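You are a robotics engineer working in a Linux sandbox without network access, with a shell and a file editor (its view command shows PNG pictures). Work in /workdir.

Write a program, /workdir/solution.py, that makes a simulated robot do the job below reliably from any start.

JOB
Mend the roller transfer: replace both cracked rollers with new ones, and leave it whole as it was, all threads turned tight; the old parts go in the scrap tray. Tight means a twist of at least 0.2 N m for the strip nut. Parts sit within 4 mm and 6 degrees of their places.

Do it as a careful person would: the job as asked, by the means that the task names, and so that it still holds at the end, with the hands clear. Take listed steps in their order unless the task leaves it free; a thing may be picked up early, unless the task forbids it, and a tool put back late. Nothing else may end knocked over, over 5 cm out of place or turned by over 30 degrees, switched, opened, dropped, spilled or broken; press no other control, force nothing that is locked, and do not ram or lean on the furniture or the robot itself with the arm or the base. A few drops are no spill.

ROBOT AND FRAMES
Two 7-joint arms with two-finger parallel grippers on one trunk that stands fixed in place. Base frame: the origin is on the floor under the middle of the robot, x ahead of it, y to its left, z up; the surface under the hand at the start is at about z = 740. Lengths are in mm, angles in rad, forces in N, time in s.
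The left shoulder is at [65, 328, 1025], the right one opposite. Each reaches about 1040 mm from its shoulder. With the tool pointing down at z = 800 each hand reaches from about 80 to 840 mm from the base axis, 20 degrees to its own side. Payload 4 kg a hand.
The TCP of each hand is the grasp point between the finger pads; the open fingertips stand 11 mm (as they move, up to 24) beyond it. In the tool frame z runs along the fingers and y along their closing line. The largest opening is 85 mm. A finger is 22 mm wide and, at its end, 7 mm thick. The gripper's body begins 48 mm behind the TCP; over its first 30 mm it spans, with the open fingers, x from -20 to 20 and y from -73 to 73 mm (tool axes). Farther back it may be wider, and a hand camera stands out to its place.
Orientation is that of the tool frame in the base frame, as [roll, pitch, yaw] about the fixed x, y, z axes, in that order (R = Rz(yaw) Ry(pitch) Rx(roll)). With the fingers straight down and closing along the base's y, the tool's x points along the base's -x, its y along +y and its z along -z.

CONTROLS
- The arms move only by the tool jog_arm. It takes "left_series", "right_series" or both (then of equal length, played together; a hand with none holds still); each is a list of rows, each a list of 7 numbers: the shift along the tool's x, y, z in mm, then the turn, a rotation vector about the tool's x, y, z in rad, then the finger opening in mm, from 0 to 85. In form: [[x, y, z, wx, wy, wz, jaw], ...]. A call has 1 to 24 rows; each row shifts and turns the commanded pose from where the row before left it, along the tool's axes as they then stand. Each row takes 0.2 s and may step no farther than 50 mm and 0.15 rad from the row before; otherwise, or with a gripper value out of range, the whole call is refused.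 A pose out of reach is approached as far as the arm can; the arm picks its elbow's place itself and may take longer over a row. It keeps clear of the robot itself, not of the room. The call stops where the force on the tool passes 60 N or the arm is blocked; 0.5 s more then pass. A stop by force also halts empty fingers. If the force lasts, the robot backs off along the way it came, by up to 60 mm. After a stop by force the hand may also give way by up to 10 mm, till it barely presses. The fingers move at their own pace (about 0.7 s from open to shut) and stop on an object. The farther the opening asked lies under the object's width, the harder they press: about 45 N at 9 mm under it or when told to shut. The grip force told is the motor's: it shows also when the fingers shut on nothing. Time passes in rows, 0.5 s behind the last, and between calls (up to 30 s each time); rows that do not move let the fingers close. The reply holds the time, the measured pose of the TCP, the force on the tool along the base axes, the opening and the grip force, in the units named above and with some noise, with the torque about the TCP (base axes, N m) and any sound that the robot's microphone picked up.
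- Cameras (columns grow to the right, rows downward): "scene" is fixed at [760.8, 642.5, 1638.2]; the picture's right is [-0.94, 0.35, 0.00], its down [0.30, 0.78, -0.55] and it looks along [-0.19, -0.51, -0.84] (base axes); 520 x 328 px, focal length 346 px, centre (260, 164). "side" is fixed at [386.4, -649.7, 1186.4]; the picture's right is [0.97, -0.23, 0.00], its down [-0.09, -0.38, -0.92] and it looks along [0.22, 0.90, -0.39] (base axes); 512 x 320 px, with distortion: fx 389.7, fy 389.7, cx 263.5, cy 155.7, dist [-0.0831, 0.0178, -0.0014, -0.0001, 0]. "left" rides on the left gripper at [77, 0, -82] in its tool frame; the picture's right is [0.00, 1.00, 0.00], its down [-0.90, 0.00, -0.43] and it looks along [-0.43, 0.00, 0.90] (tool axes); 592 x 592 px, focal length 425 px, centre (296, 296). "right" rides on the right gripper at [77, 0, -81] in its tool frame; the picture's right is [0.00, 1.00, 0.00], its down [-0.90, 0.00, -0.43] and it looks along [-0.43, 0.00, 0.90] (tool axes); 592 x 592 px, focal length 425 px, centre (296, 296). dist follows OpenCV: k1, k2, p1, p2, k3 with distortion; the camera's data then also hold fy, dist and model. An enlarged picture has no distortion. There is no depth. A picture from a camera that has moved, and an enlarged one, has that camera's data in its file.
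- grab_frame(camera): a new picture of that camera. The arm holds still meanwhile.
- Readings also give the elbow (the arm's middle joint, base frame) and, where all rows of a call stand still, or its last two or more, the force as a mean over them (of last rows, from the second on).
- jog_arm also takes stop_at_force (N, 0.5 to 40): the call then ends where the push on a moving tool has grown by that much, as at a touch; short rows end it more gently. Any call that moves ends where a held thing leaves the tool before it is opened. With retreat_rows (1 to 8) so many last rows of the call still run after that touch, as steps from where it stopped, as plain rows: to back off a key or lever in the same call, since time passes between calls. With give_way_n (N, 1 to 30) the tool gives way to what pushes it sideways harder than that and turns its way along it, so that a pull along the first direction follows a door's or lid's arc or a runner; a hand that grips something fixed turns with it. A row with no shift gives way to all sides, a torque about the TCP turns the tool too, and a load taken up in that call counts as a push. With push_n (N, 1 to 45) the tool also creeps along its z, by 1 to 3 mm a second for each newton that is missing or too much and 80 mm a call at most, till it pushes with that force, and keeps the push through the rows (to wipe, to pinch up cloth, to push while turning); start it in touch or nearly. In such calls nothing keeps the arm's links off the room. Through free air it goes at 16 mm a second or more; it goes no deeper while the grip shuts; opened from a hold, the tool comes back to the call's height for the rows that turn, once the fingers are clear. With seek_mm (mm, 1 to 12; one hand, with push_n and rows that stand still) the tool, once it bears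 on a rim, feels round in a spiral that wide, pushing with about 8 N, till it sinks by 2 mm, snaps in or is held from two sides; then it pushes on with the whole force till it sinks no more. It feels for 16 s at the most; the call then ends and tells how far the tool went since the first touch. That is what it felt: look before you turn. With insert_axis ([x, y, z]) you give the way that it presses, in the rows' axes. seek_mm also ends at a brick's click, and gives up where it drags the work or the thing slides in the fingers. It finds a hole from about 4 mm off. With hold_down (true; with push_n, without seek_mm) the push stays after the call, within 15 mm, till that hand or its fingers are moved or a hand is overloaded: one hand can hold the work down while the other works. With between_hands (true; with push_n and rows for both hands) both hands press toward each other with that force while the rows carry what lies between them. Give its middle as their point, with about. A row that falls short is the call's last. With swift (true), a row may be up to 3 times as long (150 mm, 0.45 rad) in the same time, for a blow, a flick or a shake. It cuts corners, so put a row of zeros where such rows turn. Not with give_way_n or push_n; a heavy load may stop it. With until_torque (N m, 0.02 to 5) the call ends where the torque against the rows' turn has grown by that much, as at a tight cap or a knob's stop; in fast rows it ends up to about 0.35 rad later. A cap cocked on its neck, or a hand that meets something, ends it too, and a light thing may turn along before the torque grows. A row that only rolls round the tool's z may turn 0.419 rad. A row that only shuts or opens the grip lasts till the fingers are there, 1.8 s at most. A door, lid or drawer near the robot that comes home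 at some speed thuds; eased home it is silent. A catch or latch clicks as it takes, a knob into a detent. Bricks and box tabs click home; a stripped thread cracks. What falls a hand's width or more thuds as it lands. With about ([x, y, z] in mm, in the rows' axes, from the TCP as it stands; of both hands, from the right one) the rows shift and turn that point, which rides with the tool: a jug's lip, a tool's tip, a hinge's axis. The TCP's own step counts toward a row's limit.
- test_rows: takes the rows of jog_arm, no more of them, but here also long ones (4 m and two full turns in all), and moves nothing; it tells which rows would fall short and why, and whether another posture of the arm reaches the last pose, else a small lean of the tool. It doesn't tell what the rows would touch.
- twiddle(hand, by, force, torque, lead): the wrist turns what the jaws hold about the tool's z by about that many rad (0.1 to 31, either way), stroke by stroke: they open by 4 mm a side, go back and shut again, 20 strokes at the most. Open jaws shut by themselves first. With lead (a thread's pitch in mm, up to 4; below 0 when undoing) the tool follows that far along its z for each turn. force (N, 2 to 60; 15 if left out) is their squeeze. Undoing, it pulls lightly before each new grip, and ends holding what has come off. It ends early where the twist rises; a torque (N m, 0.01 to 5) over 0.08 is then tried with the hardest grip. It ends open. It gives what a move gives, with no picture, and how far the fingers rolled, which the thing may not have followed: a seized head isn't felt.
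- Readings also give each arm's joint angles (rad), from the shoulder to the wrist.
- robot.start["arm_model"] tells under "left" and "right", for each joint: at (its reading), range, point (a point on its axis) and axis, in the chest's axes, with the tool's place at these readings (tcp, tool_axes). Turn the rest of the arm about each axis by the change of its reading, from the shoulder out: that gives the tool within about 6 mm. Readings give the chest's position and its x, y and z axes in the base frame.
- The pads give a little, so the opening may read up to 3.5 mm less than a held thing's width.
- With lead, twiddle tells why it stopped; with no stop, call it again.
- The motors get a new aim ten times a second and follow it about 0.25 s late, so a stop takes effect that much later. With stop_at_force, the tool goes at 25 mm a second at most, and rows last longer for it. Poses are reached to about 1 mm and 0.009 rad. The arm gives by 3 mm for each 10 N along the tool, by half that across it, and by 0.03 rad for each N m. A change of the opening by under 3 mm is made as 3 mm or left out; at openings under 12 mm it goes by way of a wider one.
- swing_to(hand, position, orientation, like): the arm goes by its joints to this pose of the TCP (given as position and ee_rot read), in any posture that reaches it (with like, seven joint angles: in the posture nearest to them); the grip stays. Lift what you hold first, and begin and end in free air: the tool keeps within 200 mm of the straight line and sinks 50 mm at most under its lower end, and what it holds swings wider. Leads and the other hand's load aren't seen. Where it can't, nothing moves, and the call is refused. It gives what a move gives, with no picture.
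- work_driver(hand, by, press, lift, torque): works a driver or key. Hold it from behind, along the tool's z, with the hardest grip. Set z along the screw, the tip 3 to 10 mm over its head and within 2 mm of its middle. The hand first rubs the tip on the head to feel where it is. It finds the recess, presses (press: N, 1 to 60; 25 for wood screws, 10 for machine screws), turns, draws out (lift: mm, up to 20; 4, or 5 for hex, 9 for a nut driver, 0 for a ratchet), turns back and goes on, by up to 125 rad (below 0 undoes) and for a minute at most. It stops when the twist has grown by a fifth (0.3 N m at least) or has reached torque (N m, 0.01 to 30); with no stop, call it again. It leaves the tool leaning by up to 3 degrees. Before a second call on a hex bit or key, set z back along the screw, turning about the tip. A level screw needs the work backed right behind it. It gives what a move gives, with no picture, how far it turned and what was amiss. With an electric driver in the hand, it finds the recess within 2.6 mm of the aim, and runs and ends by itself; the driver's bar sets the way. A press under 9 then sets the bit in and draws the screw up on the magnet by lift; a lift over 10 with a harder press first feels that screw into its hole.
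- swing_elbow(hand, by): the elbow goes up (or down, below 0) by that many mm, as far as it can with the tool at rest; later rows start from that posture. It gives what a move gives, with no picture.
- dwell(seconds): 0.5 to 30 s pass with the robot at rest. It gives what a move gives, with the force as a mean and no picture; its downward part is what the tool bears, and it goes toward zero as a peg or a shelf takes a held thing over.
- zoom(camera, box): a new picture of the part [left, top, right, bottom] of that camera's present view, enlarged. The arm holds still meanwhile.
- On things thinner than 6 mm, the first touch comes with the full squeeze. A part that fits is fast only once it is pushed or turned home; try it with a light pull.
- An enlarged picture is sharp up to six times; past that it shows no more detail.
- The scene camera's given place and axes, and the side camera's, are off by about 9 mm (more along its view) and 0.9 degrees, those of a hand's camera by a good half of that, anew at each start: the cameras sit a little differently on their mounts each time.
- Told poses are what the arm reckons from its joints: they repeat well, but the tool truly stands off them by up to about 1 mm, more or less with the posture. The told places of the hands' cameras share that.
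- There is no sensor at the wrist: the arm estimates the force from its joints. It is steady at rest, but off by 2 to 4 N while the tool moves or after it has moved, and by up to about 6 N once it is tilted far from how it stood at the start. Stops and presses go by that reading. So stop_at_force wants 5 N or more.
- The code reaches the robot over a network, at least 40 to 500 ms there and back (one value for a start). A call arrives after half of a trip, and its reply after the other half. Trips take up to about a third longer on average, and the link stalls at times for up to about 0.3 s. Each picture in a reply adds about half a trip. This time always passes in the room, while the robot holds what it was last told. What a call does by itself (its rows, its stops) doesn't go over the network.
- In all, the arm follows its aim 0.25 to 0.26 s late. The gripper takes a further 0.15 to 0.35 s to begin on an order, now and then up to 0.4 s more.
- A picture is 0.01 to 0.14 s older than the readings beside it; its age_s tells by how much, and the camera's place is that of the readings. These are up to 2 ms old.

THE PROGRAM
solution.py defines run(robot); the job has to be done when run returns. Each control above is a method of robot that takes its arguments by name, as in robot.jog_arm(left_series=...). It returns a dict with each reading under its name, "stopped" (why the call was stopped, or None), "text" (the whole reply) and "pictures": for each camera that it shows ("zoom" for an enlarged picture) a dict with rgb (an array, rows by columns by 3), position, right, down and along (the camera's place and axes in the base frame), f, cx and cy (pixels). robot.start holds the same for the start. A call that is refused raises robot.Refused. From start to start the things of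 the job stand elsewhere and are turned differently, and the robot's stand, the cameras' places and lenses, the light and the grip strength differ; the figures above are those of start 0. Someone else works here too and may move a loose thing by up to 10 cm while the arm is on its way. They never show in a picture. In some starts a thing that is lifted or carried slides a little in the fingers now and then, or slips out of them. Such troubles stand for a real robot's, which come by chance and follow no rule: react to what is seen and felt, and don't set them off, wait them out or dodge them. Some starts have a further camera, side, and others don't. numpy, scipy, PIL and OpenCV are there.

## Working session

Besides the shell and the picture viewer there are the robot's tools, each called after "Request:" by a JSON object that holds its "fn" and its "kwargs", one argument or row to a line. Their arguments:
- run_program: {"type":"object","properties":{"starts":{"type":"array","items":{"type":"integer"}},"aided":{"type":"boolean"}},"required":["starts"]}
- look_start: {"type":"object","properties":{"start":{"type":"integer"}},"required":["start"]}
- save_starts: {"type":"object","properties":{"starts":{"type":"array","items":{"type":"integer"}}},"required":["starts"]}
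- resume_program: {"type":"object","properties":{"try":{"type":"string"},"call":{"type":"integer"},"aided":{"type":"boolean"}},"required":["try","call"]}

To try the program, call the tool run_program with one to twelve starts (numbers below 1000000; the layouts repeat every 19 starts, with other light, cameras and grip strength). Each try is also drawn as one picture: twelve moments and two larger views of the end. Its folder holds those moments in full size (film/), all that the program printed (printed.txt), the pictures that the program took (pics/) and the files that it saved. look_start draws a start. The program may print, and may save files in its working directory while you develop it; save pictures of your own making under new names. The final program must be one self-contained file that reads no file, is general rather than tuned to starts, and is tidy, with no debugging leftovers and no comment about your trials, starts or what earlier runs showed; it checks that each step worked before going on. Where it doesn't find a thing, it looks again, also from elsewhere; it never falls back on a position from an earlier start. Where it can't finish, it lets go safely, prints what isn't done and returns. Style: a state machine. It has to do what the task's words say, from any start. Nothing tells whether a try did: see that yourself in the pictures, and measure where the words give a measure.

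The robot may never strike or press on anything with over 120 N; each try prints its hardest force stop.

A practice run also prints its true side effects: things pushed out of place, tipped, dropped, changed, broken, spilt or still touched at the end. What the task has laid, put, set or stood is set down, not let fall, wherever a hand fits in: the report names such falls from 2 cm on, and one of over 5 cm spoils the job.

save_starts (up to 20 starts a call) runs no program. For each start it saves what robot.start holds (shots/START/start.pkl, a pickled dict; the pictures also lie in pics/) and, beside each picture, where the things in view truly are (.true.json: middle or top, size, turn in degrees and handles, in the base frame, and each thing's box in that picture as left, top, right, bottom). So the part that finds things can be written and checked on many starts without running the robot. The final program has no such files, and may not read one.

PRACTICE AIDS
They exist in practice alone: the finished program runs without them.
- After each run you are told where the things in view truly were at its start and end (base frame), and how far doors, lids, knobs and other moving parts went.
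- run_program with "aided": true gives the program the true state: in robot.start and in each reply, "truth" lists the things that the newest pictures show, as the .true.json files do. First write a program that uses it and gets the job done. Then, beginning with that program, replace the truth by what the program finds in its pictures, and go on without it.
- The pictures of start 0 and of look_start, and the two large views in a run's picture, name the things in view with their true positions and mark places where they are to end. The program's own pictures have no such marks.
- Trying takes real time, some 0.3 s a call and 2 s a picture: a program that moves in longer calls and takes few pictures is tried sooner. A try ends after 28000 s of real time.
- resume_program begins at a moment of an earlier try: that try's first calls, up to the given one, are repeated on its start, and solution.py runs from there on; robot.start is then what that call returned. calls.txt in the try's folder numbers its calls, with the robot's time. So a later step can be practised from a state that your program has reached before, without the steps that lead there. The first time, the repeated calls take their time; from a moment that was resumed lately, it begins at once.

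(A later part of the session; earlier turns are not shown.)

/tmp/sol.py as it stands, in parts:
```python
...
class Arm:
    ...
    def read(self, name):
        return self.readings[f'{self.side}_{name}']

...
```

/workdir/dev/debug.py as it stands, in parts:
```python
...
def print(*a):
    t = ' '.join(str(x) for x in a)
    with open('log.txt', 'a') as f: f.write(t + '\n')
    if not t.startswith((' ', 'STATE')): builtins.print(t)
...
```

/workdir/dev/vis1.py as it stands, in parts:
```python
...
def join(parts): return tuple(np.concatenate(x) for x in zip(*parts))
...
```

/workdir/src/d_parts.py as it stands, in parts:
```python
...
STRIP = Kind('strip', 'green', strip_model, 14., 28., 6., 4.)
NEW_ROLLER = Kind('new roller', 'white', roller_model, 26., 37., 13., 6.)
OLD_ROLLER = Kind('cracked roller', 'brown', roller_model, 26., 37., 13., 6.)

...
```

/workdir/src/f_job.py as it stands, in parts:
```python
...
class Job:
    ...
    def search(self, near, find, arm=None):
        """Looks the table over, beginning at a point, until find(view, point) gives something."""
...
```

```bash
cd /workdir && cat > dev/screw.py <<'E'
import re,sys
# condensed view of the screw-on phase
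L=open(f'/workdir/runs/{sys.argv[1]}/log.txt').read().split('\n')
i0=[i for i,l in enumerate(L) if l.startswith('STATE fit_nut')]
seq=[];
def flush():
    global seq
    if seq: print('     steps Mz',' '.join('%d'%round(100*x[0]) for x in seq),'| w',seq[0][1],seq[-1][1],'F',seq[-1][2],'p',seq[-1][3]); seq=[]
for l in L[i0[0]:]:
    m=re.search(r'#(\d+) t(\d+) (\w) jog_a n(\d+) (.*?) ?p(\[.*?\]) F(\[.*?\]) M(\[.*?\]) w([\d.]+)/([\d.]+) q ([-\d. ]+)(.*)',l)
    if m:
        n=int(m[4]); M=eval(m[8])
        if n==1 and not m[5]: seq.append((M[2],m[9],m[7],m[6])); continue
        flush()
        if 'until' in m[5]: print('#'+m[1],'turn',m[6],'F',m[7],'M',m[8],'w',m[9],'q7',m[11].split()[-1],m[12][:34])
    elif l.startswith('STATE') or 'TIGHT' in l or 'SEEN' in l or 'LOWERED' in l or 'STROKES' in l or 'HOLD' in l or not l.startswith(' '): flush(); print(l[:150])
E
python3 dev/screw.py 012_start5 | cut -c1-170
```

```text
STATE fit_nut #291 t721 wall 1674
    STROKES (0.15, 2.356194490192345)
    SEEN nut (x +69, y +0) [492.86 -46.73 750.54  -0.06   0.25  -7.25] err [-0.14  0.27  3.54] yaw -112.0 tilt 0
     steps Mz 4 | w 24.1 24.1 F [-1.0, -1.1, 1.8] p [489.2, -45.7, 769.8]
    HOLD nut (x +69, y +0) True [ 1.74 -0.15 20.54] pitch 0.52 yaw 0.00 err [0.5  0.45 2.09] yaw -73.0 tilt 1
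     steps Mz -8 -18 -17 -18 -19 | w 24.1 24.1 F [-1.0, -1.2, -1.1] p [686.9, -3.0, 844.8]
    LOWERED nut (x +69, y +0) 0.3
#308 turn [689.7, 4.0, 833.5] F [-2.1, -1.3, 5.2] M [0.05, -0.06, -0.1] w 24.1 q7 1.2 
#310 turn [689.7, 3.6, 832.3] F [-3.0, -2.8, 0.3] M [-0.11, -0.34, -0.09] w 24.1 q7 1.4 
#312 turn [689.6, 4.1, 833.0] F [-2.3, -2.0, 2.9] M [-0.04, -0.09, -0.09] w 24.1 q7 1.4 
#314 turn [689.5, 3.8, 833.4] F [-3.3, 0.1, 3.2] M [-0.16, -0.15, -0.05] w 24.1 q7 1.4 
#316 turn [689.5, 3.6, 832.8] F [-2.0, -4.2, 0.9] M [0.25, -0.08, -0.17] w 24.1 q7 1.4 
#318 turn [689.5, 4.1, 832.6] F [-1.0, -3.4, 0.8] M [0.08, 0.15, -0.08] w 24.1 q7 1.5 
#320 turn [689.8, 4.2, 831.9] F [-4.5, 0.0, 1.2] M [0.05, -0.28, -0.05] w 24.1 q7 1.5 
#322 turn [689.5, 3.4, 831.4] F [-2.7, -3.4, 0.9] M [0.16, -0.17, 0.0] w 24.1 q7 1.5 
#324 turn [689.3, 3.8, 831.2] F [-1.8, -3.2, 0.8] M [-0.2, 0.13, -0.12] w 24.1 q7 1.5 
#326 turn [689.4, 3.6, 830.7] F [-3.6, -3.5, 1.4] M [0.13, -0.18, -0.11] w 24.1 q7 1.5 
#328 turn [689.4, 4.4, 831.4] F [-4.2, 1.0, 2.0] M [-0.14, -0.15, -0.19] w 24.1 q7 1.5 
#330 turn [689.6, 4.4, 830.1] F [-3.4, -0.7, 1.3] M [0.18, -0.03, -0.09] w 24.1 q7 1.5 
#332 turn [689.6, 4.0, 829.6] F [-1.5, -2.7, 0.4] M [-0.01, 0.06, -0.17] w 24.1 q7 1.5 
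#334 turn [689.4, 3.5, 829.5] F [-4.3, -0.7, 0.4] M [-0.02, -0.04, -0.16] w 24.1 q7 1.5 
#336 turn [689.4, 3.9, 829.4] F [-3.1, -2.8, 0.3] M [0.12, -0.08, -0.09] w 24.1 q7 1.5 
#338 turn [689.4, 3.1, 828.8] F [-2.9, -3.0, 0.0] M [0.16, -0.15, -0.02] w 24.1 q7 1.5 
#340 turn [685.1, -1.5, 828.4] F [-1.4, -1.4, 1.7] M [0.4, 0.02, -0.3] w 24.1 q7 -0.5 ['stopped in row 3 (left hand): th
     steps Mz 10 -4 -11 -29 -32 -34 7 25 31 31 36 47 41 51 46 47 59 44 43 30 28 17 | w 25.9 25.9 F [-0.9, -4.4, 1.4] p [685.0, 1.8, 828.0]
    TIGHT False 0.17
#365 turn [686.1, -2.5, 828.2] F [-1.1, -0.5, 0.4] M [-0.07, -0.19, -0.17] w 24.5 q7 -0.9 ['stopped in row 2 (left hand): th
     steps Mz 36 33 29 33 33 28 14 7 2 5 -2 -15 -15 -41 -12 28 59 46 46 30 24 25 | w 24.5 25.6 F [-1.2, -4.7, 1.6] p [684.4, 2.1, 827.2]
    TIGHT False 0.25
#390 turn [686.4, -1.9, 827.3] F [-0.7, 0.1, 0.6] M [-0.05, -0.25, -0.26] w 24.1 q7 -0.8 ['stopped in row 2 (left hand): th
     steps Mz 37 32 34 25 21 15 10 13 -1 7 0 -3 -6 -19 -27 -1 28 53 46 49 41 44 | w 24.1 25.6 F [-1.1, -3.0, 0.3] p [685.2, 2.0, 827.0]
    TIGHT True 0.44
     steps Mz -4 -17 | w 38.5 38.5 F [-0.8, 1.1, 0.2] p [685.5, 3.1, 857.1]
    SEEN nut (x +69, y +0) [689.04   0.46 808.33  -0.16   0.07  13.73] err [0.04 0.46 3.33] yaw -121.0 tilt 0
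STATE fit_nut #418 t982 wall 2219
    STROKES (0, 4.71238898038469)
    SEEN nut (x -69, y +0) [493.16  45.48 750.52   0.13   0.26  22.85] err [0.16 0.48 3.52] yaw 68.0 tilt 0
     steps Mz -12 | w 24.1 24.1 F [-0.7, -0.1, 0.8] p [492.7, 46.5, 770.8]
    HOLD nut (x -69, y +0) True [ 1.86 -0.14 21.03] pitch -0.21 yaw -0.02 err [-0.11  1.2   1.87] yaw 168.0 tilt 0
     steps Mz -14 -16 -18 -20 -20 | w 24.1 24.1 F [-1.5, -0.5, 0.6] p [551.0, -0.6, 845.1]
    LOWERED nut (x -69, y +0) 0.2
#435 turn [551.0, 0.8, 833.9] F [2.5, -3.2, 2.7] M [-0.07, 0.08, -0.1] w 24.1 q7 1.6 
#436 turn [551.9, 0.4, 833.8] F [-1.6, -3.3, 4.0] M [0.05, 0.04, 0.0] w 24.1 q7 2.8 
#438 turn [551.1, 1.1, 833.0] F [2.6, -3.0, 1.9] M [-0.02, 0.03, -0.15] w 24.1 q7 1.7 
#439 turn [552.1, 0.3, 833.0] F [0.2, -3.2, 2.1] M [0.18, 0.0, -0.19] w 24.1 q7 2.8 
#441 turn [550.9, 0.4, 832.8] F [4.7, -4.3, 0.0] M [-0.03, 0.2, 0.01] w 24.1 q7 1.7 
#442 turn [551.4, 0.2, 832.5] F [-1.6, -2.6, 0.4] M [0.06, -0.06, -0.03] w 24.1 q7 2.9 
#444 turn [550.9, 0.6, 831.7] F [4.9, -5.5, 0.7] M [-0.13, 0.17, -0.24] w 24.1 q7 1.7 
#445 turn [551.4, 0.2, 831.6] F [-1.3, -4.7, 0.2] M [0.19, 0.06, -0.18] w 24.1 q7 2.9 
#447 turn [551.1, 0.6, 831.2] F [3.3, -3.9, 1.2] M [-0.15, 0.08, -0.24] w 24.1 q7 1.7 
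#448 turn [551.8, 0.2, 831.1] F [-1.6, -2.5, 3.0] M [-0.15, 0.05, -0.06] w 24.1 q7 2.9 
#450 turn [551.1, 0.9, 829.9] F [3.7, -4.0, 1.1] M [0.15, 0.07, -0.11] w 24.1 q7 1.7 
#451 turn [552.0, 0.5, 829.7] F [2.2, -2.4, 1.5] M [-0.06, 0.2, -0.13] w 24.1 q7 2.9 
#453 turn [551.2, 1.0, 829.3] F [2.7, -4.9, 1.7] M [0.02, -0.09, -0.08] w 24.1 q7 1.7 
#454 turn [551.9, 0.2, 829.1] F [-0.5, -3.4, 0.6] M [0.01, 0.29, -0.14] w 24.1 q7 2.9 
#456 turn [550.9, 0.7, 828.8] F [3.4, -3.6, 0.7] M [0.22, 0.21, -0.18] w 24.1 q7 1.7 
#457 turn [551.6, 0.2, 828.7] F [-2.3, -2.1, -0.1] M [-0.19, -0.05, -0.04] w 24.1 q7 3.0 
#459 turn [551.0, -0.5, 828.5] F [1.3, 1.1, -0.5] M [-0.2, 0.09, -0.41] w 24.1 q7 -1.2 ['stopped in row 5 (left hand): th
     steps Mz 10 5 -10 -5 -8 -15 -23 -31 -12 23 20 26 42 23 51 56 | w 25.9 24.5 F [3.6, -0.9, -0.2] p [551.1, 0.5, 828.0]
    TIGHT True 0.56
     steps Mz -23 -11 | w 38.5 38.5 F [-1.4, 0.8, -0.4] p [550.1, 0.9, 858.6]
    SEEN nut (x -69, y +0) [550.89   0.65 808.58   0.15  -0.25  -7.09] err [-0.11  0.65  3.58] yaw 128.0 tilt 0
STATE fit_nut #481 t1156 wall 2570
STATE inspect #481 t1156 wall 2570
STATE finish #481 t1156 wall 2570
The transfer is mended.
```

```bash
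cd /workdir && python3 dev/screw.py 012_start6 | grep -v TIGHT | cut -c1-150 | head -64
```

```text
STATE fit_nut #251 t548 wall 1260
    STROKES (0, 4.71238898038469)
    SEEN nut (x +69, y +0) [444.73 -93.7  749.14  -0.05   0.25   7.46] err [0.73 0.3  2.14] yaw 112.0 tilt 0
     steps Mz -22 | w 24.1 24.1 F [0.0, -0.6, 0.0] p [443.8, -93.8, 768.9]
    HOLD nut (x +69, y +0) True [ 0.94  0.13 20.19] pitch 0.19 yaw -0.03 err [-0.3   1.07  1.21] yaw -87.0 tilt 1
     steps Mz -19 -19 -16 -18 -16 | w 24.1 24.1 F [1.9, 1.6, 0.9] p [639.6, -50.1, 843.8]
    LOWERED nut (x +69, y +0) 0.8
#268 turn [638.8, -49.8, 832.6] F [1.7, 0.5, 2.3] M [-0.13, -0.16, -0.2] w 24.1 q7 -1.1 
#269 turn [639.2, -49.6, 832.4] F [1.0, -1.8, 1.5] M [0.24, -0.1, -0.09] w 24.1 q7 -2.3 
#271 turn [638.7, -49.8, 831.5] F [2.5, -1.3, 2.5] M [0.24, 0.04, -0.1] w 24.1 q7 -1.3 
#272 turn [638.9, -49.7, 831.3] F [2.3, -1.9, 2.2] M [0.14, 0.09, -0.13] w 24.1 q7 -2.4 
#274 turn [638.6, -49.7, 831.0] F [3.1, -0.5, -0.9] M [0.03, 0.07, -0.2] w 24.1 q7 -1.4 
#275 turn [639.1, -49.5, 830.7] F [1.1, -0.9, 0.2] M [0.15, 0.08, -0.15] w 24.1 q7 -2.5 
#277 turn [638.5, -49.6, 830.8] F [3.1, -1.3, -0.1] M [0.06, 0.05, -0.1] w 24.1 q7 -1.4 
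#278 turn [639.1, -49.2, 830.7] F [2.0, 1.5, -0.3] M [-0.25, 0.12, -0.07] w 24.1 q7 -2.5 
#280 turn [638.6, -49.6, 829.6] F [1.9, -1.6, 1.2] M [0.14, -0.11, -0.21] w 24.1 q7 -1.4 
#281 turn [639.4, -49.5, 829.5] F [1.6, -0.7, 0.3] M [0.16, -0.01, -0.18] w 24.1 q7 -2.6 
#283 turn [639.0, -49.9, 828.9] F [2.5, 0.3, 0.3] M [-0.03, 0.02, -0.16] w 24.1 q7 -1.4 
#284 turn [639.1, -49.8, 828.7] F [1.8, -0.7, -0.5] M [0.04, 0.16, -0.12] w 24.1 q7 -2.6 
#286 turn [638.8, -49.8, 827.9] F [2.1, -0.3, 0.7] M [-0.08, -0.05, -0.06] w 24.1 q7 -1.4 
#287 turn [639.0, -49.7, 827.7] F [3.9, -1.6, -0.4] M [0.09, 0.26, -0.2] w 24.1 q7 -2.6 
#289 turn [638.4, -49.8, 827.0] F [3.5, -0.9, 0.0] M [0.19, 0.03, -0.03] w 24.1 q7 -1.4 
#290 turn [639.0, -49.3, 826.9] F [2.5, 0.5, -0.8] M [0.15, 0.1, -0.13] w 24.1 q7 -2.6 
#292 turn [639.3, -50.2, 828.8] F [0.4, 1.2, 0.5] M [0.1, -0.07, -0.09] w 24.1 q7 1.6 ['stopped in row 3 (right hand): t
     steps Mz 2 -5 -19 -9 8 9 18 24 24 26 22 36 37 43 36 37 32 25 23 19 21 3 | w 25.2 26.1 F [1.0, -1.8, -0.4] p [639.3, -50.1, 827.9]
#317 turn [639.5, -50.0, 827.7] F [-1.1, 0.5, -0.5] M [-0.39, -0.02, -0.28] w 25.2 q7 1.8 ['stopped in row 2 (right hand): t
     steps Mz 28 26 32 18 20 16 5 -7 -12 -8 -13 -23 -4 18 39 41 37 31 26 14 19 5 | w 25.2 26.1 F [4.9, 2.8, 0.3] p [639.1, -50.9, 827.3]
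#342 turn [639.7, -50.3, 828.0] F [0.9, 0.5, 0.1] M [-0.05, 0.04, -0.03] w 24.9 q7 1.8 ['stopped in row 2 (right hand): t
     steps Mz 46 36 31 18 13 27 15 14 7 1 -1 -9 -22 6 32 27 43 41 32 29 25 20 | w 24.9 26.1 F [2.0, 1.9, 1.0] p [638.8, -51.5, 827.6]
#367 turn [639.9, -50.3, 827.9] F [1.5, -1.9, 0.1] M [0.38, 0.03, -0.05] w 24.4 q7 1.8 ['stopped in row 2 (right hand): t
     steps Mz 27 33 18 27 16 19 15 -5 1 -2 -8 -16 -23 -33 -17 11 38 38 31 25 20 12 | w 24.4 26.1 F [4.1, 3.0, 0.4] p [639.1, -51.8, 827.6]
#392 turn [640.1, -50.6, 828.0] F [0.1, 2.1, 0.6] M [-0.3, -0.07, -0.29] w 24.1 q7 1.8 ['stopped in row 2 (right hand): t
     steps Mz 29 30 37 36 31 21 8 7 4 5 -7 -18 -12 -15 -24 -6 24 50 46 40 31 28 | w 24.1 25.5 F [3.1, 0.8, -0.6] p [639.0, -51.7, 827.6]
#417 turn [640.4, -50.9, 828.0] F [0.5, -0.7, 0.4] M [0.26, -0.01, -0.1] w 24.1 q7 1.8 ['stopped in row 2 (right hand): t
     steps Mz 12 42 32 42 37 37 24 19 14 6 2 -8 -7 -5 -14 -22 -2 35 51 33 28 36 | w 24.1 25.5 F [3.4, 1.2, 0.6] p [639.0, -51.2, 827.8]
#442 turn [640.6, -50.6, 828.2] F [1.5, -0.9, 0.6] M [0.22, 0.07, -0.03] w 24.1 q7 1.7 ['stopped in row 3 (right hand): t
     steps Mz -3 26 54 48 43 12 30 32 15 11 8 -8 -1 -11 -11 -21 -11 15 38 33 36 26 | w 24.4 25.2 F [0.4, -1.2, 0.7] p [639.2, -52.0, 828.0]
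#467 turn [640.9, -50.8, 827.6] F [0.3, -2.0, 1.9] M [0.37, -0.08, -0.27] w 24.1 q7 1.7 ['stopped in row 3 (right hand): t
     steps Mz -19 4 36 55 47 32 30 22 18 12 13 8 6 3 -3 -7 -20 -3 24 42 38 33 | w 24.4 25.2 F [3.6, 2.2, 1.0] p [639.3, -51.0, 827.2]
#492 turn [639.8, -50.1, 828.1] F [-0.5, -1.9, 0.4] M [0.32, 0.06, -0.12] w 24.1 q7 1.7 ['stopped in row 3 (right hand): t
     steps Mz -22 -8 23 46 54 45 41 32 34 28 16 -6 0 -8 -7 -11 -20 -13 14 45 48 23 | w 24.9 25.2 F [1.9, 2.3, 0.6] p [639.1, -49.9, 828.0]
#517 turn [639.5, -50.2, 828.7] F [0.1, -2.1, 0.5] M [0.42, -0.09, -0.36] w 24.1 q7 1.7 ['stopped in row 3 (right hand): t
     steps Mz -21 -38 -8 11 32 34 27 24 15 15 12 12 -1 0 -3 0 -14 -12 9 28 58 48 | w 24.9 24.9 F [3.8, 3.1, 0.7] p [639.4, -51.2, 828.3]
#542 turn [639.4, -50.2, 828.4] F [2.1, 1.2, 1.0] M [-0.05, 0.1, -0.36] w 24.1 q7 1.6 ['stopped in row 3 (right hand): t
     steps Mz -6 -14 -5 -3 44 45 42 39 34 24 19 11 11 5 0 -19 -11 -24 -16 -7 33 38 | w 25.2 24.9 F [5.1, 1.6, -0.5] p [639.0, -51.3, 828.3]
#567 turn [640.2, -50.8, 828.4] F [1.3, 0.9, 0.7] M [0.24, 0.16, -0.04] w 24.1 q7 1.6 ['stopped in row 4 (right hand): t
     steps Mz -16 -25 -30 0 36 41 36 37 26 6 19 -14 7 0 3 -2 -12 -20 -26 13 40 46 | w 25.2 24.9 F [4.2, 0.6, 1.0] p [638.8, -50.3, 828.4]
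#592 turn [640.1, -50.9, 829.3] F [1.9, -2.1, 0.5] M [0.33, -0.01, -0.09] w 24.1 q7 1.6 ['stopped in row 4 (right hand): t
     steps Mz -13 -15 -27 -15 18 45 37 38 44 31 20 17 15 7 -1 -9 -16 -15 -28 -5 18 40 | w 25.2 24.4 F [4.7, 2.3, 1.7] p [639.2, -51.7, 828.0]
#617 turn [639.5, -50.4, 828.0] F [-0.1, -0.3, -0.6] M [0.1, -0.07, -0.35] w 24.1 q7 1.6 ['stopped in row 4 (right hand): t
     steps Mz -4 -18 -35 -26 8 24 33 33 8 19 15 4 10 11 -4 -13 -23 -26 -29 -14 19 48 | w 25.2 24.4 F [3.4, 2.3, -1.6] p [639.0, -50.6, 827.8]
#642 turn [639.6, -50.5, 827.8] F [0.2, 0.3, 0.8] M [0.22, -0.21, -0.05] w 24.4 q7 1.5 ['stopped in row 4 (right hand): t
     steps Mz 1 -7 -10 -19 21 52 56 | w 25.5 24.9 F [-1.0, 0.8, -1.0] p [639.2, -50.0, 827.5]
     steps Mz -5 -10 | w 37.7 37.7 F [-0.7, -1.4, -0.2] p [639.1, -50.2, 857.7]
    SEEN nut (x +69, y +0) [639.64 -49.75 807.     0.    -0.06 -11.36] err [0.64 0.25 2.  ] yaw -146.0 tilt 0
STATE fit_nut #655 t1053 wall 2321
    STROKES (0, 4.71238898038469)
    SEEN nut (x -69, y +0) [444.36  -3.44 749.16  -0.08   0.19   8.03] err [ 0.36 -0.44  2.16] yaw -67.0 tilt 0
     steps Mz -6 | w 24.1 24.1 F [-0.2, 0.8, 0.2] p [443.4, -3.9, 769.5]
    HOLD nut (x -69, y +0) True [ 1.12  0.1  20.81] pitch 0.11 yaw -0.02 err [-0.59  0.06  1.19] yaw 100.0 tilt 0
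     steps Mz -8 -9 -7 -9 -12 | w 24.1 24.1 F [0.5, -1.1, -0.9] p [501.9, -50.3, 843.8]
    LOWERED nut (x -69, y +0) 0.5
#672 turn [500.6, -49.7, 833.0] F [3.3, -0.8, 2.0] M [0.15, 0.08, -0.06] w 24.1 q7 -1.9 
#673 turn [501.4, -49.5, 832.9] F [2.1, -2.0, 4.0] M [0.15, -0.13, -0.06] w 24.1 q7 -3.1 
```

```bash
cd /workdir && python3 dev/screw.py 012_start11 | grep -v TIGHT | cut -c1-175 | head -48; grep -h -o "\['.*" runs/012_*/log.txt | sed 's/[0-9.]\+/N/g' | sort | uniq -c | sort -rn | cut -c1-200
```

```text
STATE fit_nut #277 t667 wall 1478
    STROKES (0.3, 2.356194490192345)
    SEEN nut (x +69, y +0) [544.22  53.45 748.83  -0.17   0.24   6.76] err [ 0.22 -1.55  1.83] yaw 112.0 tilt 0
     steps Mz -2 | w 24.0 24.0 F [-2.1, -0.1, 1.8] p [537.0, 54.0, 769.3]
    HOLD nut (x +69, y +0) True [ 0.83  0.56 22.3 ] pitch 0.18 yaw -0.02 err [ 0.13 -0.61 -0.35] yaw 161.0 tilt 1
     steps Mz -13 -11 -18 -11 -11 | w 24.0 24.0 F [-0.4, 0.6, 1.2] p [734.0, 94.4, 844.0]
    LOWERED nut (x +69, y +0) -0.0
#294 turn [738.5, 106.7, 833.3] F [-3.8, 1.6, 3.6] M [0.1, -0.11, -0.13] w 24.0 q7 1.2 
#296 turn [738.5, 107.2, 832.3] F [-3.5, 1.4, 2.6] M [0.12, -0.13, 0.08] w 24.0 q7 1.4 
#298 turn [738.5, 107.0, 832.4] F [-3.9, 1.9, 4.9] M [0.12, 0.03, -0.05] w 24.0 q7 1.5 
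#300 turn [731.3, 102.1, 831.5] F [-1.8, -1.6, 1.1] M [0.08, 0.06, 0.33] w 24.0 q7 0.4 ['stopped in row 9 (left hand): th
     steps Mz 19 25 14 17 6 -7 5 -8 -6 8 9 -11 -12 9 12 8 2 -2 -6 -1 2 1 | w 26.0 26.0 F [-1.5, 2.7, 1.9] p [730.7, 101.8, 832.8]
#325 turn [738.7, 107.0, 832.8] F [3.1, -2.2, 0.7] M [-0.16, -0.02, 0.19] w 24.0 q7 1.6 
#327 turn [730.7, 102.0, 832.4] F [-0.8, -0.8, 0.8] M [-0.06, 0.18, 0.14] w 24.0 q7 0.5 ['stopped in row 9 (left hand): th
     steps Mz 19 17 17 17 18 26 24 1 2 19 13 -3 8 6 29 39 16 11 1 1 1 -2 | w 26.0 26.0 F [0.8, -0.8, -2.1] p [730.5, 102.0, 831.8]
#352 turn [730.2, 96.8, 832.9] F [-0.7, -0.5, 1.1] M [0.21, -0.1, 0.15] w 24.0 q7 -0.2 ['stopped in row 5 (left hand): th
     steps Mz -27 1 9 20 11 3 4 -1 -1 -9 5 12 13 25 14 18 26 9 2 10 13 18 | w 25.5 25.5 F [-3.2, -3.8, 2.7] p [729.5, 102.3, 832.0]
#377 turn [729.4, 102.9, 832.8] F [-0.1, -2.0, 2.1] M [0.15, 0.1, 0.35] w 24.0 q7 0.6 ['stopped in row 9 (left hand): th
     steps Mz -3 1 9 4 -3 -10 -7 16 12 14 19 20 15 24 9 3 1 9 19 10 6 18 | w 26.0 26.0 F [-1.4, 1.8, 3.1] p [728.6, 102.4, 832.9]
#402 turn [728.8, 100.6, 832.9] F [0.0, 0.2, 2.0] M [-0.02, 0.01, 0.24] w 24.0 q7 0.3 ['stopped in row 8 (left hand): th
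     steps Mz 7 -4 -6 -6 15 8 5 0 -4 12 -7 4 -1 -3 10 22 12 21 10 23 15 12 | w 24.0 24.0 F [-0.7, 1.7, -2.4] p [728.7, 102.3, 832.4]
#427 turn [728.8, 100.0, 833.1] F [-0.1, 0.3, 2.4] M [0.13, 0.45, 0.41] w 26.0 q7 0.3 ['stopped in row 8 (left hand): th
     steps Mz -5 -14 8 -2 1 2 2 13 13 9 20 26 19 28 15 20 24 10 22 11 4 19 | w 26.0 26.0 F [-2.9, 1.7, 2.3] p [729.1, 101.9, 832.6]
#452 turn [738.2, 109.5, 832.7] F [-0.1, -2.1, 2.3] M [0.05, -0.2, -0.07] w 24.0 q7 1.7 
#454 turn [738.2, 109.5, 831.7] F [1.2, -2.1, 1.0] M [-0.05, -0.28, -0.03] w 24.0 q7 1.7 
#456 turn [738.0, 109.8, 831.9] F [-0.5, -0.8, 4.0] M [0.14, -0.03, -0.05] w 24.0 q7 1.7 
#458 turn [731.9, 105.8, 831.3] F [-0.1, -1.6, 0.5] M [0.17, -0.15, 0.09] w 24.0 q7 1.1 ['stopped in row 12 (left hand): t
     steps Mz -6 -7 0 13 -3 10 5 0 -8 6 -4 -8 4 -1 15 11 9 -3 -7 2 15 11 | w 24.0 24.0 F [-1.9, 0.9, -2.1] p [730.0, 101.9, 830.9]
#483 turn [729.7, 106.9, 839.6] F [-0.4, 0.6, 3.9] M [-0.2, 0.52, 0.14] w 0.0 q7 0.7 ['stopped in row 9 (left hand): th
fit_nut: the fingers have lost the nut
STATE let_go #484 t991 wall 2098
     steps Mz 17 | w 29.9 29.9 F [0.8, -0.8, 1.2] p [730.0, 92.8, 839.4]
STATE fit_nut #486 t995 wall 2103
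    STROKES (0.3, 2.356194490192345)
    SEEN nut (x +69, y +0) [739.33  99.07 807.54   0.02   0.01   7.38] err [ 0.33 -0.93  1.54] yaw 82.0 tilt 0
     steps Mz 11 | w 24.0 24.0 F [-1.3, 3.6, 4.9] p [736.1, 96.3, 827.8]
#493 turn [738.0, 104.2, 827.9] F [-1.3, 0.0, 1.9] M [0.09, -0.39, 0.37] w 24.0 q7 1.5 ['stopped in row 17 (left hand): t
     steps Mz -1 0 -7 3 1 7 22 15 14 10 19 32 13 8 27 9 10 -5 -3 4 7 10 | w 25.3 25.3 F [1.0, 0.7, 1.5] p [733.1, 101.3, 829.4]
#518 turn [737.5, 104.3, 828.6] F [0.6, 1.0, 1.4] M [-0.23, -0.05, 0.01] w 24.0 q7 1.5 ['stopped in row 16 (left hand): t
     steps Mz 34 15 17 10 13 16 -1 -23 -12 18 59 67 | w 26.0 24.4 F [1.6, 1.4, 2.4] p [734.2, 98.5, 830.1]
     steps Mz 6 -3 | w 38.1 38.1 F [-0.5, 1.2, 1.5] p [733.5, 98.3, 860.0]
    SEEN nut (x +69, y +0) [739.42  99.08 806.81  -0.3   -0.03  -5.02] err [ 0.42 -0.92  1.81] yaw 130.0 tilt 0
STATE fit_nut #536 t1063 wall 2227
    STROKES (0, 4.71238898038469)
    SEEN nut (x -69, y +0) [544.23 144.85 748.45   0.03   0.36  -7.25] err [ 0.23 -1.15  1.45] yaw 68.0 tilt 0
     steps Mz -7 | w 24.0 24.0 F [1.5, -0.2, 2.2] p [544.4, 144.0, 769.4]
    HOLD nut (x -69, y +0) True [ 0.33  0.55 21.38] pitch 0.41 yaw -0.05 err [ 0.55  0.93 -0.08] yaw 179.0 tilt 1
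     steps Mz -8 -5 -6 -5 -2 | w 24.0 24.0 F [-0.9, -0.7, 1.2] p [601.1, 98.9, 844.2]
     41 ['stopped in row N (right hand): the torque grew by the amount asked; the commanded pose is now the measured one']
     21 ['stopped in row N (left hand): the torque grew by the amount asked; the commanded pose is now the measured one']
      3 ['stopped in row N (left hand): the held thing left the tool; the commanded pose is now the measured one']
      1 ['stopped in row N (right hand): the held thing left the tool; the commanded pose is now the measured one']
```

```bash
cd /workdir && sed -n '/^STATE fit_nut/,$p' runs/012_start11/log.txt | grep ' jog_a n[0-9][0-9]* {' | sed -n '3,22p' | cut -c1-260; tail -30 runs/012_start11/calls.txt | cut -c1-200 | head -5
```

```text
      #293 t691 l jog_a n5 {'stop_at_force': 7.0} p[734.1, 94.4, 833.3] F[1.0, -0.3, 2.9] M[0.16, 0.34, 0.09] w24.0/48.1 q 0.6 1.1 0.5 0.7 -0.1 1.2 -1.2 ["stopped in row 5 (left hand): the force on the tool changed by as much as was asked; the commanded pose n
      #294 t696 l jog_a n17 {'until_torque': 0.3} p[738.5, 106.7, 833.3] F[-3.8, 1.6, 3.6] M[0.1, -0.11, -0.13] w24.0/47.9 q 0.1 1.2 -0.4 0.7 0.1 1.2 1.2 
      #295 t701 l jog_a n10 {'swift': True} p[733.8, 93.9, 832.0] F[-0.1, 1.0, 2.0] M[-0.06, 0.24, 0.13] w24.0/48.0 q 0.7 1.2 0.9 0.7 -0.6 1.3 -1.1 
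      #296 t706 l jog_a n17 {'until_torque': 0.3} p[738.5, 107.2, 832.3] F[-3.5, 1.4, 2.6] M[0.12, -0.13, 0.08] w24.0/47.6 q 0.2 1.1 0.1 0.7 -0.4 1.3 1.4 
      #297 t711 l jog_a n10 {'swift': True} p[734.0, 94.0, 832.5] F[-1.4, 1.1, 1.6] M[-0.11, 0.14, 0.15] w24.0/47.9 q 0.7 1.2 1.0 0.7 -0.6 1.3 -1.0 
      #298 t716 l jog_a n17 {'until_torque': 0.3} p[738.5, 107.0, 832.4] F[-3.9, 1.9, 4.9] M[0.12, 0.03, -0.05] w24.0/47.4 q 0.3 1.1 0.2 0.7 -0.5 1.3 1.5 
      #299 t721 l jog_a n10 {'swift': True} p[733.5, 93.7, 831.6] F[-0.5, 0.5, 2.2] M[-0.12, 0.27, 0.01] w24.0/48.4 q 0.7 1.3 1.1 0.7 -0.8 1.4 -1.0 
      #300 t724 l jog_a n17 {'until_torque': 0.3} p[731.3, 102.1, 831.5] F[-1.8, -1.6, 1.1] M[0.08, 0.06, 0.33] w24.0/47.9 q 0.6 1.0 0.7 1.1 -0.8 0.9 0.4 ['stopped in row 9 (left hand): the torque grew by the amount asked; the commanded pose is now the measure
      #301 t728 l jog_a n7 {'swift': True} p[733.3, 93.3, 832.9] F[-3.0, 1.2, 3.4] M[0.07, 0.36, 0.11] w26.0/47.8 q 0.8 1.3 1.3 0.7 -0.9 1.4 -1.0 
      #324 t752 l jog_a n7 {'swift': True} p[733.9, 94.2, 832.7] F[-2.8, 1.5, 2.5] M[-0.08, 0.09, -0.04] w24.0/47.3 q 0.8 1.3 1.3 0.7 -0.9 1.4 -1.0 
      #325 t758 l jog_a n17 {'until_torque': 0.3} p[738.7, 107.0, 832.8] F[3.1, -2.2, 0.7] M[-0.16, -0.02, 0.19] w24.0/48.3 q 0.4 1.2 0.6 0.7 -0.9 1.4 1.6 
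      #326 t763 l jog_a n10 {'swift': True} p[733.4, 93.6, 832.4] F[-2.2, 2.0, 2.7] M[0.09, 0.47, -0.01] w24.0/47.9 q 0.8 1.3 1.3 0.7 -1.0 1.4 -0.9 
      #327 t766 l jog_a n17 {'until_torque': 0.3} p[730.7, 102.0, 832.4] F[-0.8, -0.8, 0.8] M[-0.06, 0.18, 0.14] w24.0/47.6 q 0.7 1.1 1.0 1.1 -1.0 1.0 0.5 ['stopped in row 9 (left hand): the torque grew by the amount asked; the commanded pose is now the measur
      #328 t770 l jog_a n7 {'swift': True} p[733.3, 93.3, 831.9] F[0.3, -1.1, 1.9] M[0.25, 0.31, 0.09] w26.0/47.4 q 0.8 1.3 1.3 0.7 -1.0 1.4 -1.0 
      #351 t796 l jog_a n7 {'swift': True} p[733.0, 92.9, 832.9] F[0.8, 0.3, 1.0] M[-0.05, -0.07, -0.14] w25.3/47.8 q 0.8 1.3 1.3 0.7 -1.0 1.4 -0.9 
      #352 t797 l jog_a n17 {'until_torque': 0.3} p[730.2, 96.8, 832.9] F[-0.7, -0.5, 1.1] M[0.21, -0.1, 0.15] w24.0/47.9 q 0.8 1.2 1.2 1.0 -1.0 1.2 -0.2 ['stopped in row 5 (left hand): the torque grew by the amount asked; the commanded pose is now the measure
      #353 t800 l jog_a n6 {'swift': True} p[732.4, 92.4, 832.0] F[0.2, -0.1, 0.4] M[0.07, 0.1, -0.07] w25.5/47.5 q 0.8 1.3 1.4 0.7 -1.0 1.4 -0.9 
      #376 t826 l jog_a n7 {'swift': True} p[732.5, 92.2, 833.2] F[0.9, 1.7, 1.9] M[-0.27, 0.16, 0.02] w24.0/47.8 q 0.8 1.3 1.4 0.7 -1.0 1.4 -0.9 
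      #377 t829 l jog_a n17 {'until_torque': 0.3} p[729.4, 102.9, 832.8] F[-0.1, -2.0, 2.1] M[0.15, 0.1, 0.35] w24.0/47.6 q 0.8 1.1 1.1 1.2 -1.2 1.1 0.6 ['stopped in row 9 (left hand): the torque grew by the amount asked; the commanded pose is now the measured
      #378 t833 l jog_a n7 {'swift': True} p[731.9, 92.0, 833.0] F[-0.6, 1.1, 1.4] M[-0.06, 0.04, -0.13] w26.0/47.6 q 0.8 1.3 1.4 0.7 -1.0 1.4 -0.9 
637 1239.9 s jog_arm
638 1240.8 s jog_arm
639 1241.7 s jog_arm
640 1245.4 s jog_arm
641 1253.3 s jog_arm
```

```bash
cd /workdir && for s in 0 1 2 5 6 7 8 9 10 11 12 13; do echo "== $s $(grep CAL runs/012_start$s/log.txt | awk '{printf "%s %s %s %s | ", $2,$3,$4,$5}')"; grep 'HOLD' runs/012_start$s/log.txt | sed 's/    HOLD //; s/(x \([-+0-9]*\), y \([-+0-9]*\))//; s/yaw [-0-9.]* tilt.*//; s/ True//; s/cracked roller/O/; s/new roller/R/; s/strip/S/; s/nut/N/' | tr -s ' ' | awk '{printf "%s; ", $0}' | sed 's/\([0-9]\.[0-9]\)[0-9]/\1/g; s/pitch/p/g; s/yaw/y/g; s/\[ /[/g; s/ \]/]/g' ; echo; done | cut -c1-900
```

```text
== 0 left [619.71 150.57 740.36 | right [619.82 150.31 740.03 | 
N [-0.0 -1.1 19.5] p 0.3 y -0.0 err [-1.6 0.1 1.3] ; N [-0.2 -1.1 19.8] p 0.0 y -0.0 err [0.4 0.8 0.5] ; N [0.9 -1.1 17.8] p -0.0 y -0.0 err [-2.3 0.3 1.7] ; N [0.8 -1.1 17.9] p -0.1 y -0.5 err [0.1 1.2 1.1] ; S [2.1 -1.1 23.8] p 0.4 y 0.5 err [0.5 -0.8 0.7] ; S [2.0 -1.1 23.7] p -0.4 y 0.5 err [1.0 -0.4 1.0] ; S [0.8 -1.1 23.1] p -0.0 y 0.4 err [1.0 -0.4 1.8] ; S [0.5 -1.1 23.6] p 0.2 y 0.6 err [0.7 -0.2 0.1] ; O [-2.1 -1.8 22.1] p -4.5 y -0.2 err [-0.2 2.4 -3.9] ; O [3.3 -1.0 22.6] p 2.5 y 0.2 err [1.7 1.4 -1.3] ; R [-2.1 0.0 18.8] p -0.2 y 0.0 err [-0.7 0.6 1.7] ; R [0.8 0.0 18.6] p 0.1 y -0.0 err [0.7 0.2 1.4] ; S [0.8 -1.0 23.0] p 0.3 y 0.6 err [0.9 -0.7 1.5] ; S [2.2 -1.0 23.4] p 0.0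 y 0.4 err [0.8 -0.8 0.1] ; N [0.1 -1.1 21.5] p 0.0 y -0.0 err [-1.4 0.8 1.6] ; N [1.5 -1.1 20.5] p -0.1 y -0.0 err [-1.3 0.7 1.6] ; 
== 1 right [620.32 -50.1 740.25 | left [620.09 -50.23 740.01 | 
N [0.7 -0.1 20.5] p 0.7 y 0.0 err [-0.5 -0.3 0.6] ; N [0.6 -0.1 20.7] p 0.1 y -0.0 err [0.4 0.3 0.4] ; N [0.3 -0.1 18.0] p 0.0 y -0.0 err [-0.4 0.3 1.1] ; N [0.2 -0.1 18.1] p 0.1 y -0.0 err [0.3 0.5 0.4] ; S [1.3 -0.1 22.3] p 0.1 y -0.1 err [-0.5 0.1 1.0] ; S [1.1 -0.1 22.5] p 0.2 y -0.0 err [0.0 0.7 0.4] ; S [0.6 -0.1 23.3] p -0.0 y -0.0 err [0.2 -0.0 0.7] ; S [0.5 -0.1 23.5] p 0.0 y 0.0 err [0.6 0.3 -0.5] ; O [-2.2 -0.4 18.7] p 0.1 y 0.1 err [0.3 -0.0 -0.0] ; O [0.2 -1.0 24.1] p -5.1 y -0.6 err [0.5 0.7 -4.3] ; R [0.7 -0.1 16.9] p -0.1 y 0.0 err [0.9 0.4 0.5] ; R [-0.0 -0.1 16.5] p -0.0 y 0.0 err [1.5 0.3 0.8] ; S [1.8 -0.1 23.] p 0.1 y 0.1 err [-0.1 -0.2 0.6] ; S [0.7 -0.1 24.6] p 0.5 y 0.2 err [-0.1 0.3 -0.2] ; N [0.1 -0.1 20.9] p 0.4 y -0.0 err [-0.5 -0.3 0.5] ; N [0.1 -0.1 20.6] p 0.1 y -0.1 err [-0.0 -0.5 1.4] ; 
== 2 left [569.8 50.37 740.57 | right [569.55 49.87 740.73 | 
N [2.1 0.0 19.8] p -0.3 y -0.0 err [-0.3 0.7 1.3] ; N [2.0 0.0 19.9] p 0.3 y -0.0 err [0.7 -0.2 0.9] ; N [0.4 0.0 19.3] p -0.0 y 0.0 err [0.4 0.8 0.9] ; N [0.3 0.0 19.4] p 0.0 y -0.0 err [0.8 -0.6 0.4] ; S [0.2 0.0 23.4] p 0.3 y -0.2 err [-0.1 -0.4 0.9] ; S [0.1 0.0 23.4] p -0.3 y -0.1 err [0.2 -0.7 0.3] ; S [-0.1 0.0 22.5] p 0.1 y -0.1 err [0.7 0.0 1.0] ; S [-0.2 0.0 22.7] p -0.2 y -0.0 err [0.3 -0.0 0.1] ; O [1.2 0.0 19.6] p -0.2 y 0.1 err [0.8 0.3 -0.0] ; O [-0.8 -0.0 17.4] p -0.7 y -0.0 err [-0.1 0.0 -0.8] ; R [2.1 -0.1 17.0] p 0.1 y 0.1 err [1.5 0.8 3.4] ; R [2.2 -0.1 18.5] p 0.0 y 0.1 err [1.1 -0.3 3.5] ; 
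== 5 right [620.38 0.45 740.59 | left [619.74 0.36 741.6 | 
N [0.4 -0.1 23.9] p -0.7 y 0.0 err [-0.5 0.7 2.0] ; N [0.2 -0.1 24.3] p 0.0 y 0.0 err [1.1 -0.2 2.6] ; N [1.4 -0.1 18.1] p 0.1 y -0.0 err [0.8 0.6 2.3] ; N [1.3 -0.1 18.3] p -0.4 y 0.0 err [0.5 -0.2 1.5] ; S [0.8 -0.2 22.8] p 0.1 y 0.0 err [0.7 -1.1 2.3] ; S [0.6 -0.1 23.1] p 0.0 y -0.0 err [0.2 -1.4 2.0] ; S [2.6 -0.1 23.8] p 0.4 y 0.1 err [0.5 -0.3 2.5] ; S [2.4 -0.1 24.1] p 0.0 y 0.0 err [0.6 -1.5 1.3] ; O [1.8 -0.1 19.0] p 0.0 y -0.1 err [1.7 1.2 1.4] ; O [1.4 -0.1 18.6] p 0.0 y -0.0 err [1.1 0.8 1.0] ; R [1.3 -0.0 17.3] p -0.1 y 0.0 err [1.8 0.3 0.9] ; R [2.2 -0.0 17.3] p -0.0 y -0.1 err [2.1 -0.1 0.9] ; S [1.5 -0.1 23.1] p 0.4 y -0.1 err [0.5 -0.6 2.0] ; S [1.7 -0.1 23.9] p 0.9 y 0.0 err [0.9 -0.5 1.2] ; N [1.7 -0.1 20.5] p 0.5 y 0.0 err [0.5 0.4 2.0] ; N [1.8 -0.1 21.0] p -0.2 y -0.0 err [-0.1 1.2 1.8] ; 
== 6 right [570.55 -49.63 740.42 | left [570.46 -49.36 740.04 | 
N [0.1 0.1 18.7] p -0.0 y -0.0 err [-0.6 0.6 1.0] ; N [0.1 0.1 18.7] p -0.1 y 0.0 err [0.9 -0.0 1.4] ; N [0.6 0.1 19.5] p 0.2 y 0.0 err [0.0 -0.0 1.3] ; N [0.5 0.1 19.7] p 0.1 y 0.0 err [0.0 -0.5 0.4] ; S [0.9 0.1 22.8] p -0.0 y 0.1 err [0. 0.6 1.] ; S [0.7 0.1 22.9] p 0.5 y 0.0 err [-0.2 0.3 0.6] ; S [0.7 0.0 23.1] p -0.2 y 0.0 err [-0.1 -0.2 0.6] ; S [0.5 0.1 23.4] p 0.2 y 0.0 err [0.0 0.5 0.7] ; O [-11.8 -0.1 23.9] p 1.7 y 0.1 err [-10.1 6.7 -5.7] ; O [-0.7 0.1 19.2] p -2.5 y -0.3 err [-0.2 0.1 -1.8] ; R [1.6 0.1 16.1] p 0.1 y -0.0 err [1.0 0.3 1.2] ; R [1.6 0.1 17.4] p -0.0 y -0.1 err [1.4 0.3 1.6] ; S [1.2 0.1 22.9] p 0.1 y 0.0 err [0.0 0.7 0.4] ; S [0.0 0.1 23.2] p 0.1 y -0.0 err [0.4 0.0 0.3] ; N [0.9 0.1 20.1] p 0.1 y -0.0 err [-0.3 1.0 1.2] ; N [1.1 0.1 20.8] p 0.1 y -0.0 err [-0.5 0.0 1.1] ; 
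== 7 left [619.54 99.26 739.88 | right [619.58 100.16 740.14 | 
N [0.9 0.0 18.8] p -0.4 y -0.0 err [-0.1 1.1 1.2] ; N [0.8 0.0 19.0] p 0.3 y -0.0 err [0.6 -0.1 0.2] ; N [0.4 -0.0 21.5] p 0.3 y -0.0 err [-0.7 0.0 0.3] ; N [0.2 0.0 21.6] p 0.0 y -0.0 err [0.3 0.0 0.6] ; S [0.4 -0.0 22.7] p 0.3 y 0.0 err [0.1 -1.2 0.5] ; S [0.5 0.0 22.5] p -0.0 y 0.0 err [-1.1 -0.9 -0.3] ; S [0.7 0. 22.5] p 0.2 y -0.0 err [-0.4 -1.2 1.1] ; S [0.4 -0. 23.0] p -0.2 y -0.0 err [0.1 -0.9 0.5] ; O [0.1 -0.3 20.0] p -1.4 y -0.4 err [-0.2 -0.3 -2.0] ; O [0.4 -0.4 19.6] p -1.8 y -0.4 err [-0.2 -0.1 -2.3] ; R [1.2 -0.0 17.6] p 0.4 y 0.1 err [0.4 -0.0 0.7] ; R [0.9 -0.1 17.3] p 0.1 y -0.0 err [0.7 0.1 1.0] ; S [0.2 0.0 22.9] p 0.1 y 0.0 err [0.0 -0.9 0.1] ; S [0.9 -0.0 22.7] p 0.4 y 0.1 err [-0.0 -1.2 -0.2] ; N [0.5 -0.0 21.5] p -0.6 y -0.0 err [-0.9 0.1 0.8] ; N [1.0 0.0 20.6] p -0.3 y -0.0 err [-0.8 0.7 0.8] ; 
== 8 left [570.26 49.72 740.28 | right [570.07 50.04 739.32 | 
N [1.1 0.1 19.1] p -0.4 y 0.0 err [-0.1 0.8 0.8] ; N [0.9 0.1 19.4] p 0.3 y -0.0 err [0.9 0.4 0.1] ; N [2.1 0.1 20.7] p -0.1 y -0.0 err [0.4 1.0 0.7] ; N [2.0 0.1 20.9] p -0.4 y -0.0 err [1.2 0.5 1.3] ; S [-0.3 0.1 22.4] p -0.0 y 0.0 err [0.5 -0.8 1.2] ; S [-0.4 0.1 22.5] p -0.0 y -0.0 err [0.0 -1.0 -0.1] ; S [0.4 0.1 22.8] p 0.1 y -0.2 err [-0.4 -0.4 1.1] ; S [0.1 0.1 23.3] p -0.1 y -0.2 err [-0.4 -0.2 0.9] ; O [2.4 -0.5 22.6] p -5.2 y -0.7 err [1.2 1.0 -3.6] ; O [-1.2 -0.3 22.5] p -2.7 y -0.4 err [-0.9 0.3 -3.6] ; R [1.4 -0.3 17.4] p 0.2 y 0.1 err [0.7 0.5 -0.2] ; R [0.2 -0.3 20.1] p 0.1 y 0.1 err [0.6 0.5 0.2] ; 
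== 9 left [569.55 150.55 739.97 | right [569.96 150. 740.54 | 
N [-1.1 -0. 19.1] p 0.1 y 0.0 err [-0.3 0.8 1.7] ; N [-1.2 -0.0 19.3] p 0.2 y -0.0 err [-0.0 0.6 0.4] ; N [0. -0.0 19.0] p -0.1 y 0.0 err [-0.0 0.1 0.5] ; 
== 10 left [569.77 -0.11 740.12 | right [569.34 -0.71 740.41 | 
N [-0.0 -0.2 19.7] p 0.6 y 0.0 err [-0.1 -0.4 1.3] ; N [-0.3 -0.2 20.1] p -0.0 y -0.0 err [0.1 0.3 0.9] ; N [-1.0 -0.3 19.7] p 0.6 y -0.0 err [-0.0 -0.1 1.6] ; N [-1.2 -0.2 19.9] p 0.1 y -0.0 err [-0.0 0.0 0.3] ; S [0.7 -0.2 23.3] p -0.0 y 0.0 err [-0.2 -0.5 0.4] ; S [0.6 -0.2 23.4] p 0.0 y 0.0 err [-0.0 -0.4 0.6] ; S [1.1 -0.2 22.5] p 0.6 y 0.1 err [-0.6 0.1 1.6] ; S [0.7 -0.2 22.9] p -0.5 y 0.1 err [-0.7 -0.0 -0.1] ; O [1.1 1.2 17.3] p 0.1 y -0.3 err [0.8 -1.2 0.4] ; O [-1.0 0.6 21.9] p -4.2 y -1.0 err [-0.2 -0.7 -4.0] ; R [1.1 -0.2 18.6] p 0.3 y -0.1 err [0.5 0.6 2.1] ; R [2.0 -0.2 19.0] p 0.5 y 0.0 err [1.0 0.0 2.3] ; 
== 11 left [669.7 98.99 740.44 | right [669.98 99.26 739.81 | 
N [0.3 0.5 19.8] p 0.3 y -0.0 err [0.6 -0.2 1.0] ; N [0.2 0.6 19.9] p 0.4 y 0.0 err [0.4 -2.0 1.3] ; N [0.3 0.5 22.2] p -0.0 y -0.0 err [0.6 0.0 1.0] ; N [0.2 0.5 22.4] p -0.4 y 0.0 err [0.0 -0.8 0.9] ; S [0.1 0.5 22.9] p 0.3 y -0.1 err [-0.6 -0.8 0.9] ; S [0.2 0.5 22.8] p -0.0 y -0.1 err [-0.3 -1.7 0.3] ; S [1.7 0.5 22.9] p 0.4 y 0.1 err [-0.9 -0.5 1.0] ; S [1.7 0.5 22.9] p -0.5 y 0.0 err [-0.8 -1.3 0.2] ; O [-0.8 0.0 22.6] p -3.3 y -0.5 err [-0.9 -0.3 -3.4] ; O [-3.5 -0.0 23.3] p -3.5 y -0.6 err [-2.6 0.0 -4.6] ; R [0.6 0.3 16.6] p -0.3 y 0.0 err [-0.6 -0.4 2.0] ; R [1.4 0.3 18.5] p -0.2 y -0.1 err [1.6 -1.1 0.7] ; S [0.3 0.5 23.8] p 0.1 y -0.1 err [-0.6 -0.7 0.3] ; S [0.5 0.5 22.9] p 0.3 y -0.0 err [-0.7 -1.4 0.4] ; N [0.8 0.5 22.3] p 0.1 y -0.0 err [0.1 -0.6 -0.3] ; N [0.3 0.5 21.3] p 0.4 y -0.0 err [0.5 0.9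 -0.0] ; 
== 12 left [619.48 -49.72 739.82 | right [620.45 -50.85 740.57 | 
N [0.7 0.2 20.6] p 0.8 y 0.0 err [0.5 0.2 1.9] ; N [0.4 0.2 20.9] p 0.0 y -0.0 err [1.1 -0.4 1.3] ; N [-0.0 0.2 18.2] p 0.0 y 0.0 err [-0.1 -0.7 1.8] ; N [-0.2 0.2 18.5] p -0.3 y 0.0 err [0.3 -0.1 0.9] ; S [0.8 0.2 23.7] p -0.0 y -0.1 err [0.4 0.1 1.0] ; S [0.6 0.3 23.8] p -0.0 y -0.0 err [0.9 -0.5 0.5] ; S [1.3 0.2 22.3] p -0.0 y 0.0 err [0.4 -0.0 1.8] ; S [1.0 0.3 22.8] p -0.0 y 0.0 err [0.2 -0.1 1.1] ; O [-1.2 -0.9 22.7] p -4.8 y -0.7 err [-1.9 1.0 -5.4] ; O [0.0 -0.9 23.7] p -6.5 y -0.7 err [0.0 0.8 -4.7] ; R [1.5 0.3 18.4] p 0.2 y 0.0 err [1.7 -0.0 1.2] ; R [1.2 0.2 17.9] p 0.1 y 0.0 err [2.6 -0.1 2.0] ; S [1.4 0.2 23.5] p 0.1 y 0.1 err [0.6 0.0 1.0] ; S [2.8 0.3 24.4] p -0.0 y 0.0 err [1.0 -0.5 0.5] ; N [0.3 0.2 20.8] p 0.2 y -0.0 err [-0.4 -0.0 2.0] ; N [1.4 0.2 21.] p -0.1 y -0.0 err [0.5 -0.0 1.4] ; 
== 13 left [569.77 51.08 740.09 | right [570.85 48.8 738.76 | 
N [0.1 -0.2 18.7] p -0.2 y 0.0 err [-0.0 1.9 1.5] ; N [0.0 -0.3 18.9] p 0.5 y -0.0 err [-0.5 1.1 0.5] ; N [0.1 -0.2 19.3] p 0.2 y 0.0 err [-0.4 2.1 1.3] ; N [0.0 -0.3 19.4] p 0.1 y 0.0 err [-0.1 1.4 0.7] ; S [1.2 -0.2 22.6] p 0.1 y 0.1 err [-0.1 0.4 1.1] ; S [1.1 -0.2 22.7] p 0.0 y 0.0 err [-0.0 0.3 0.5] ; S [0.2 -0.2 21.4] p 0.0 y -0.0 err [0.5 0.8 1.4] ; S [0.1 -0.2 21.4] p -0.3 y -0.0 err [0.5 0.2 0.9] ; O [-1.6 -0.4 20.4] p -0.8 y -0.1 err [-1.1 0.6 -0.6] ; O [-1.3 -0.9 22.7] p -3.6 y -0.5 err [-2.6 0.9 -4.5] ; R [1.1 0.8 18.7] p -0.0 y 0.1 err [3.1 -1.4 -0.6] ; R [-0.1 0.8 17.5] p -0.0 y 0.0 err [2.4 -1.2 -0.0] ; 
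```

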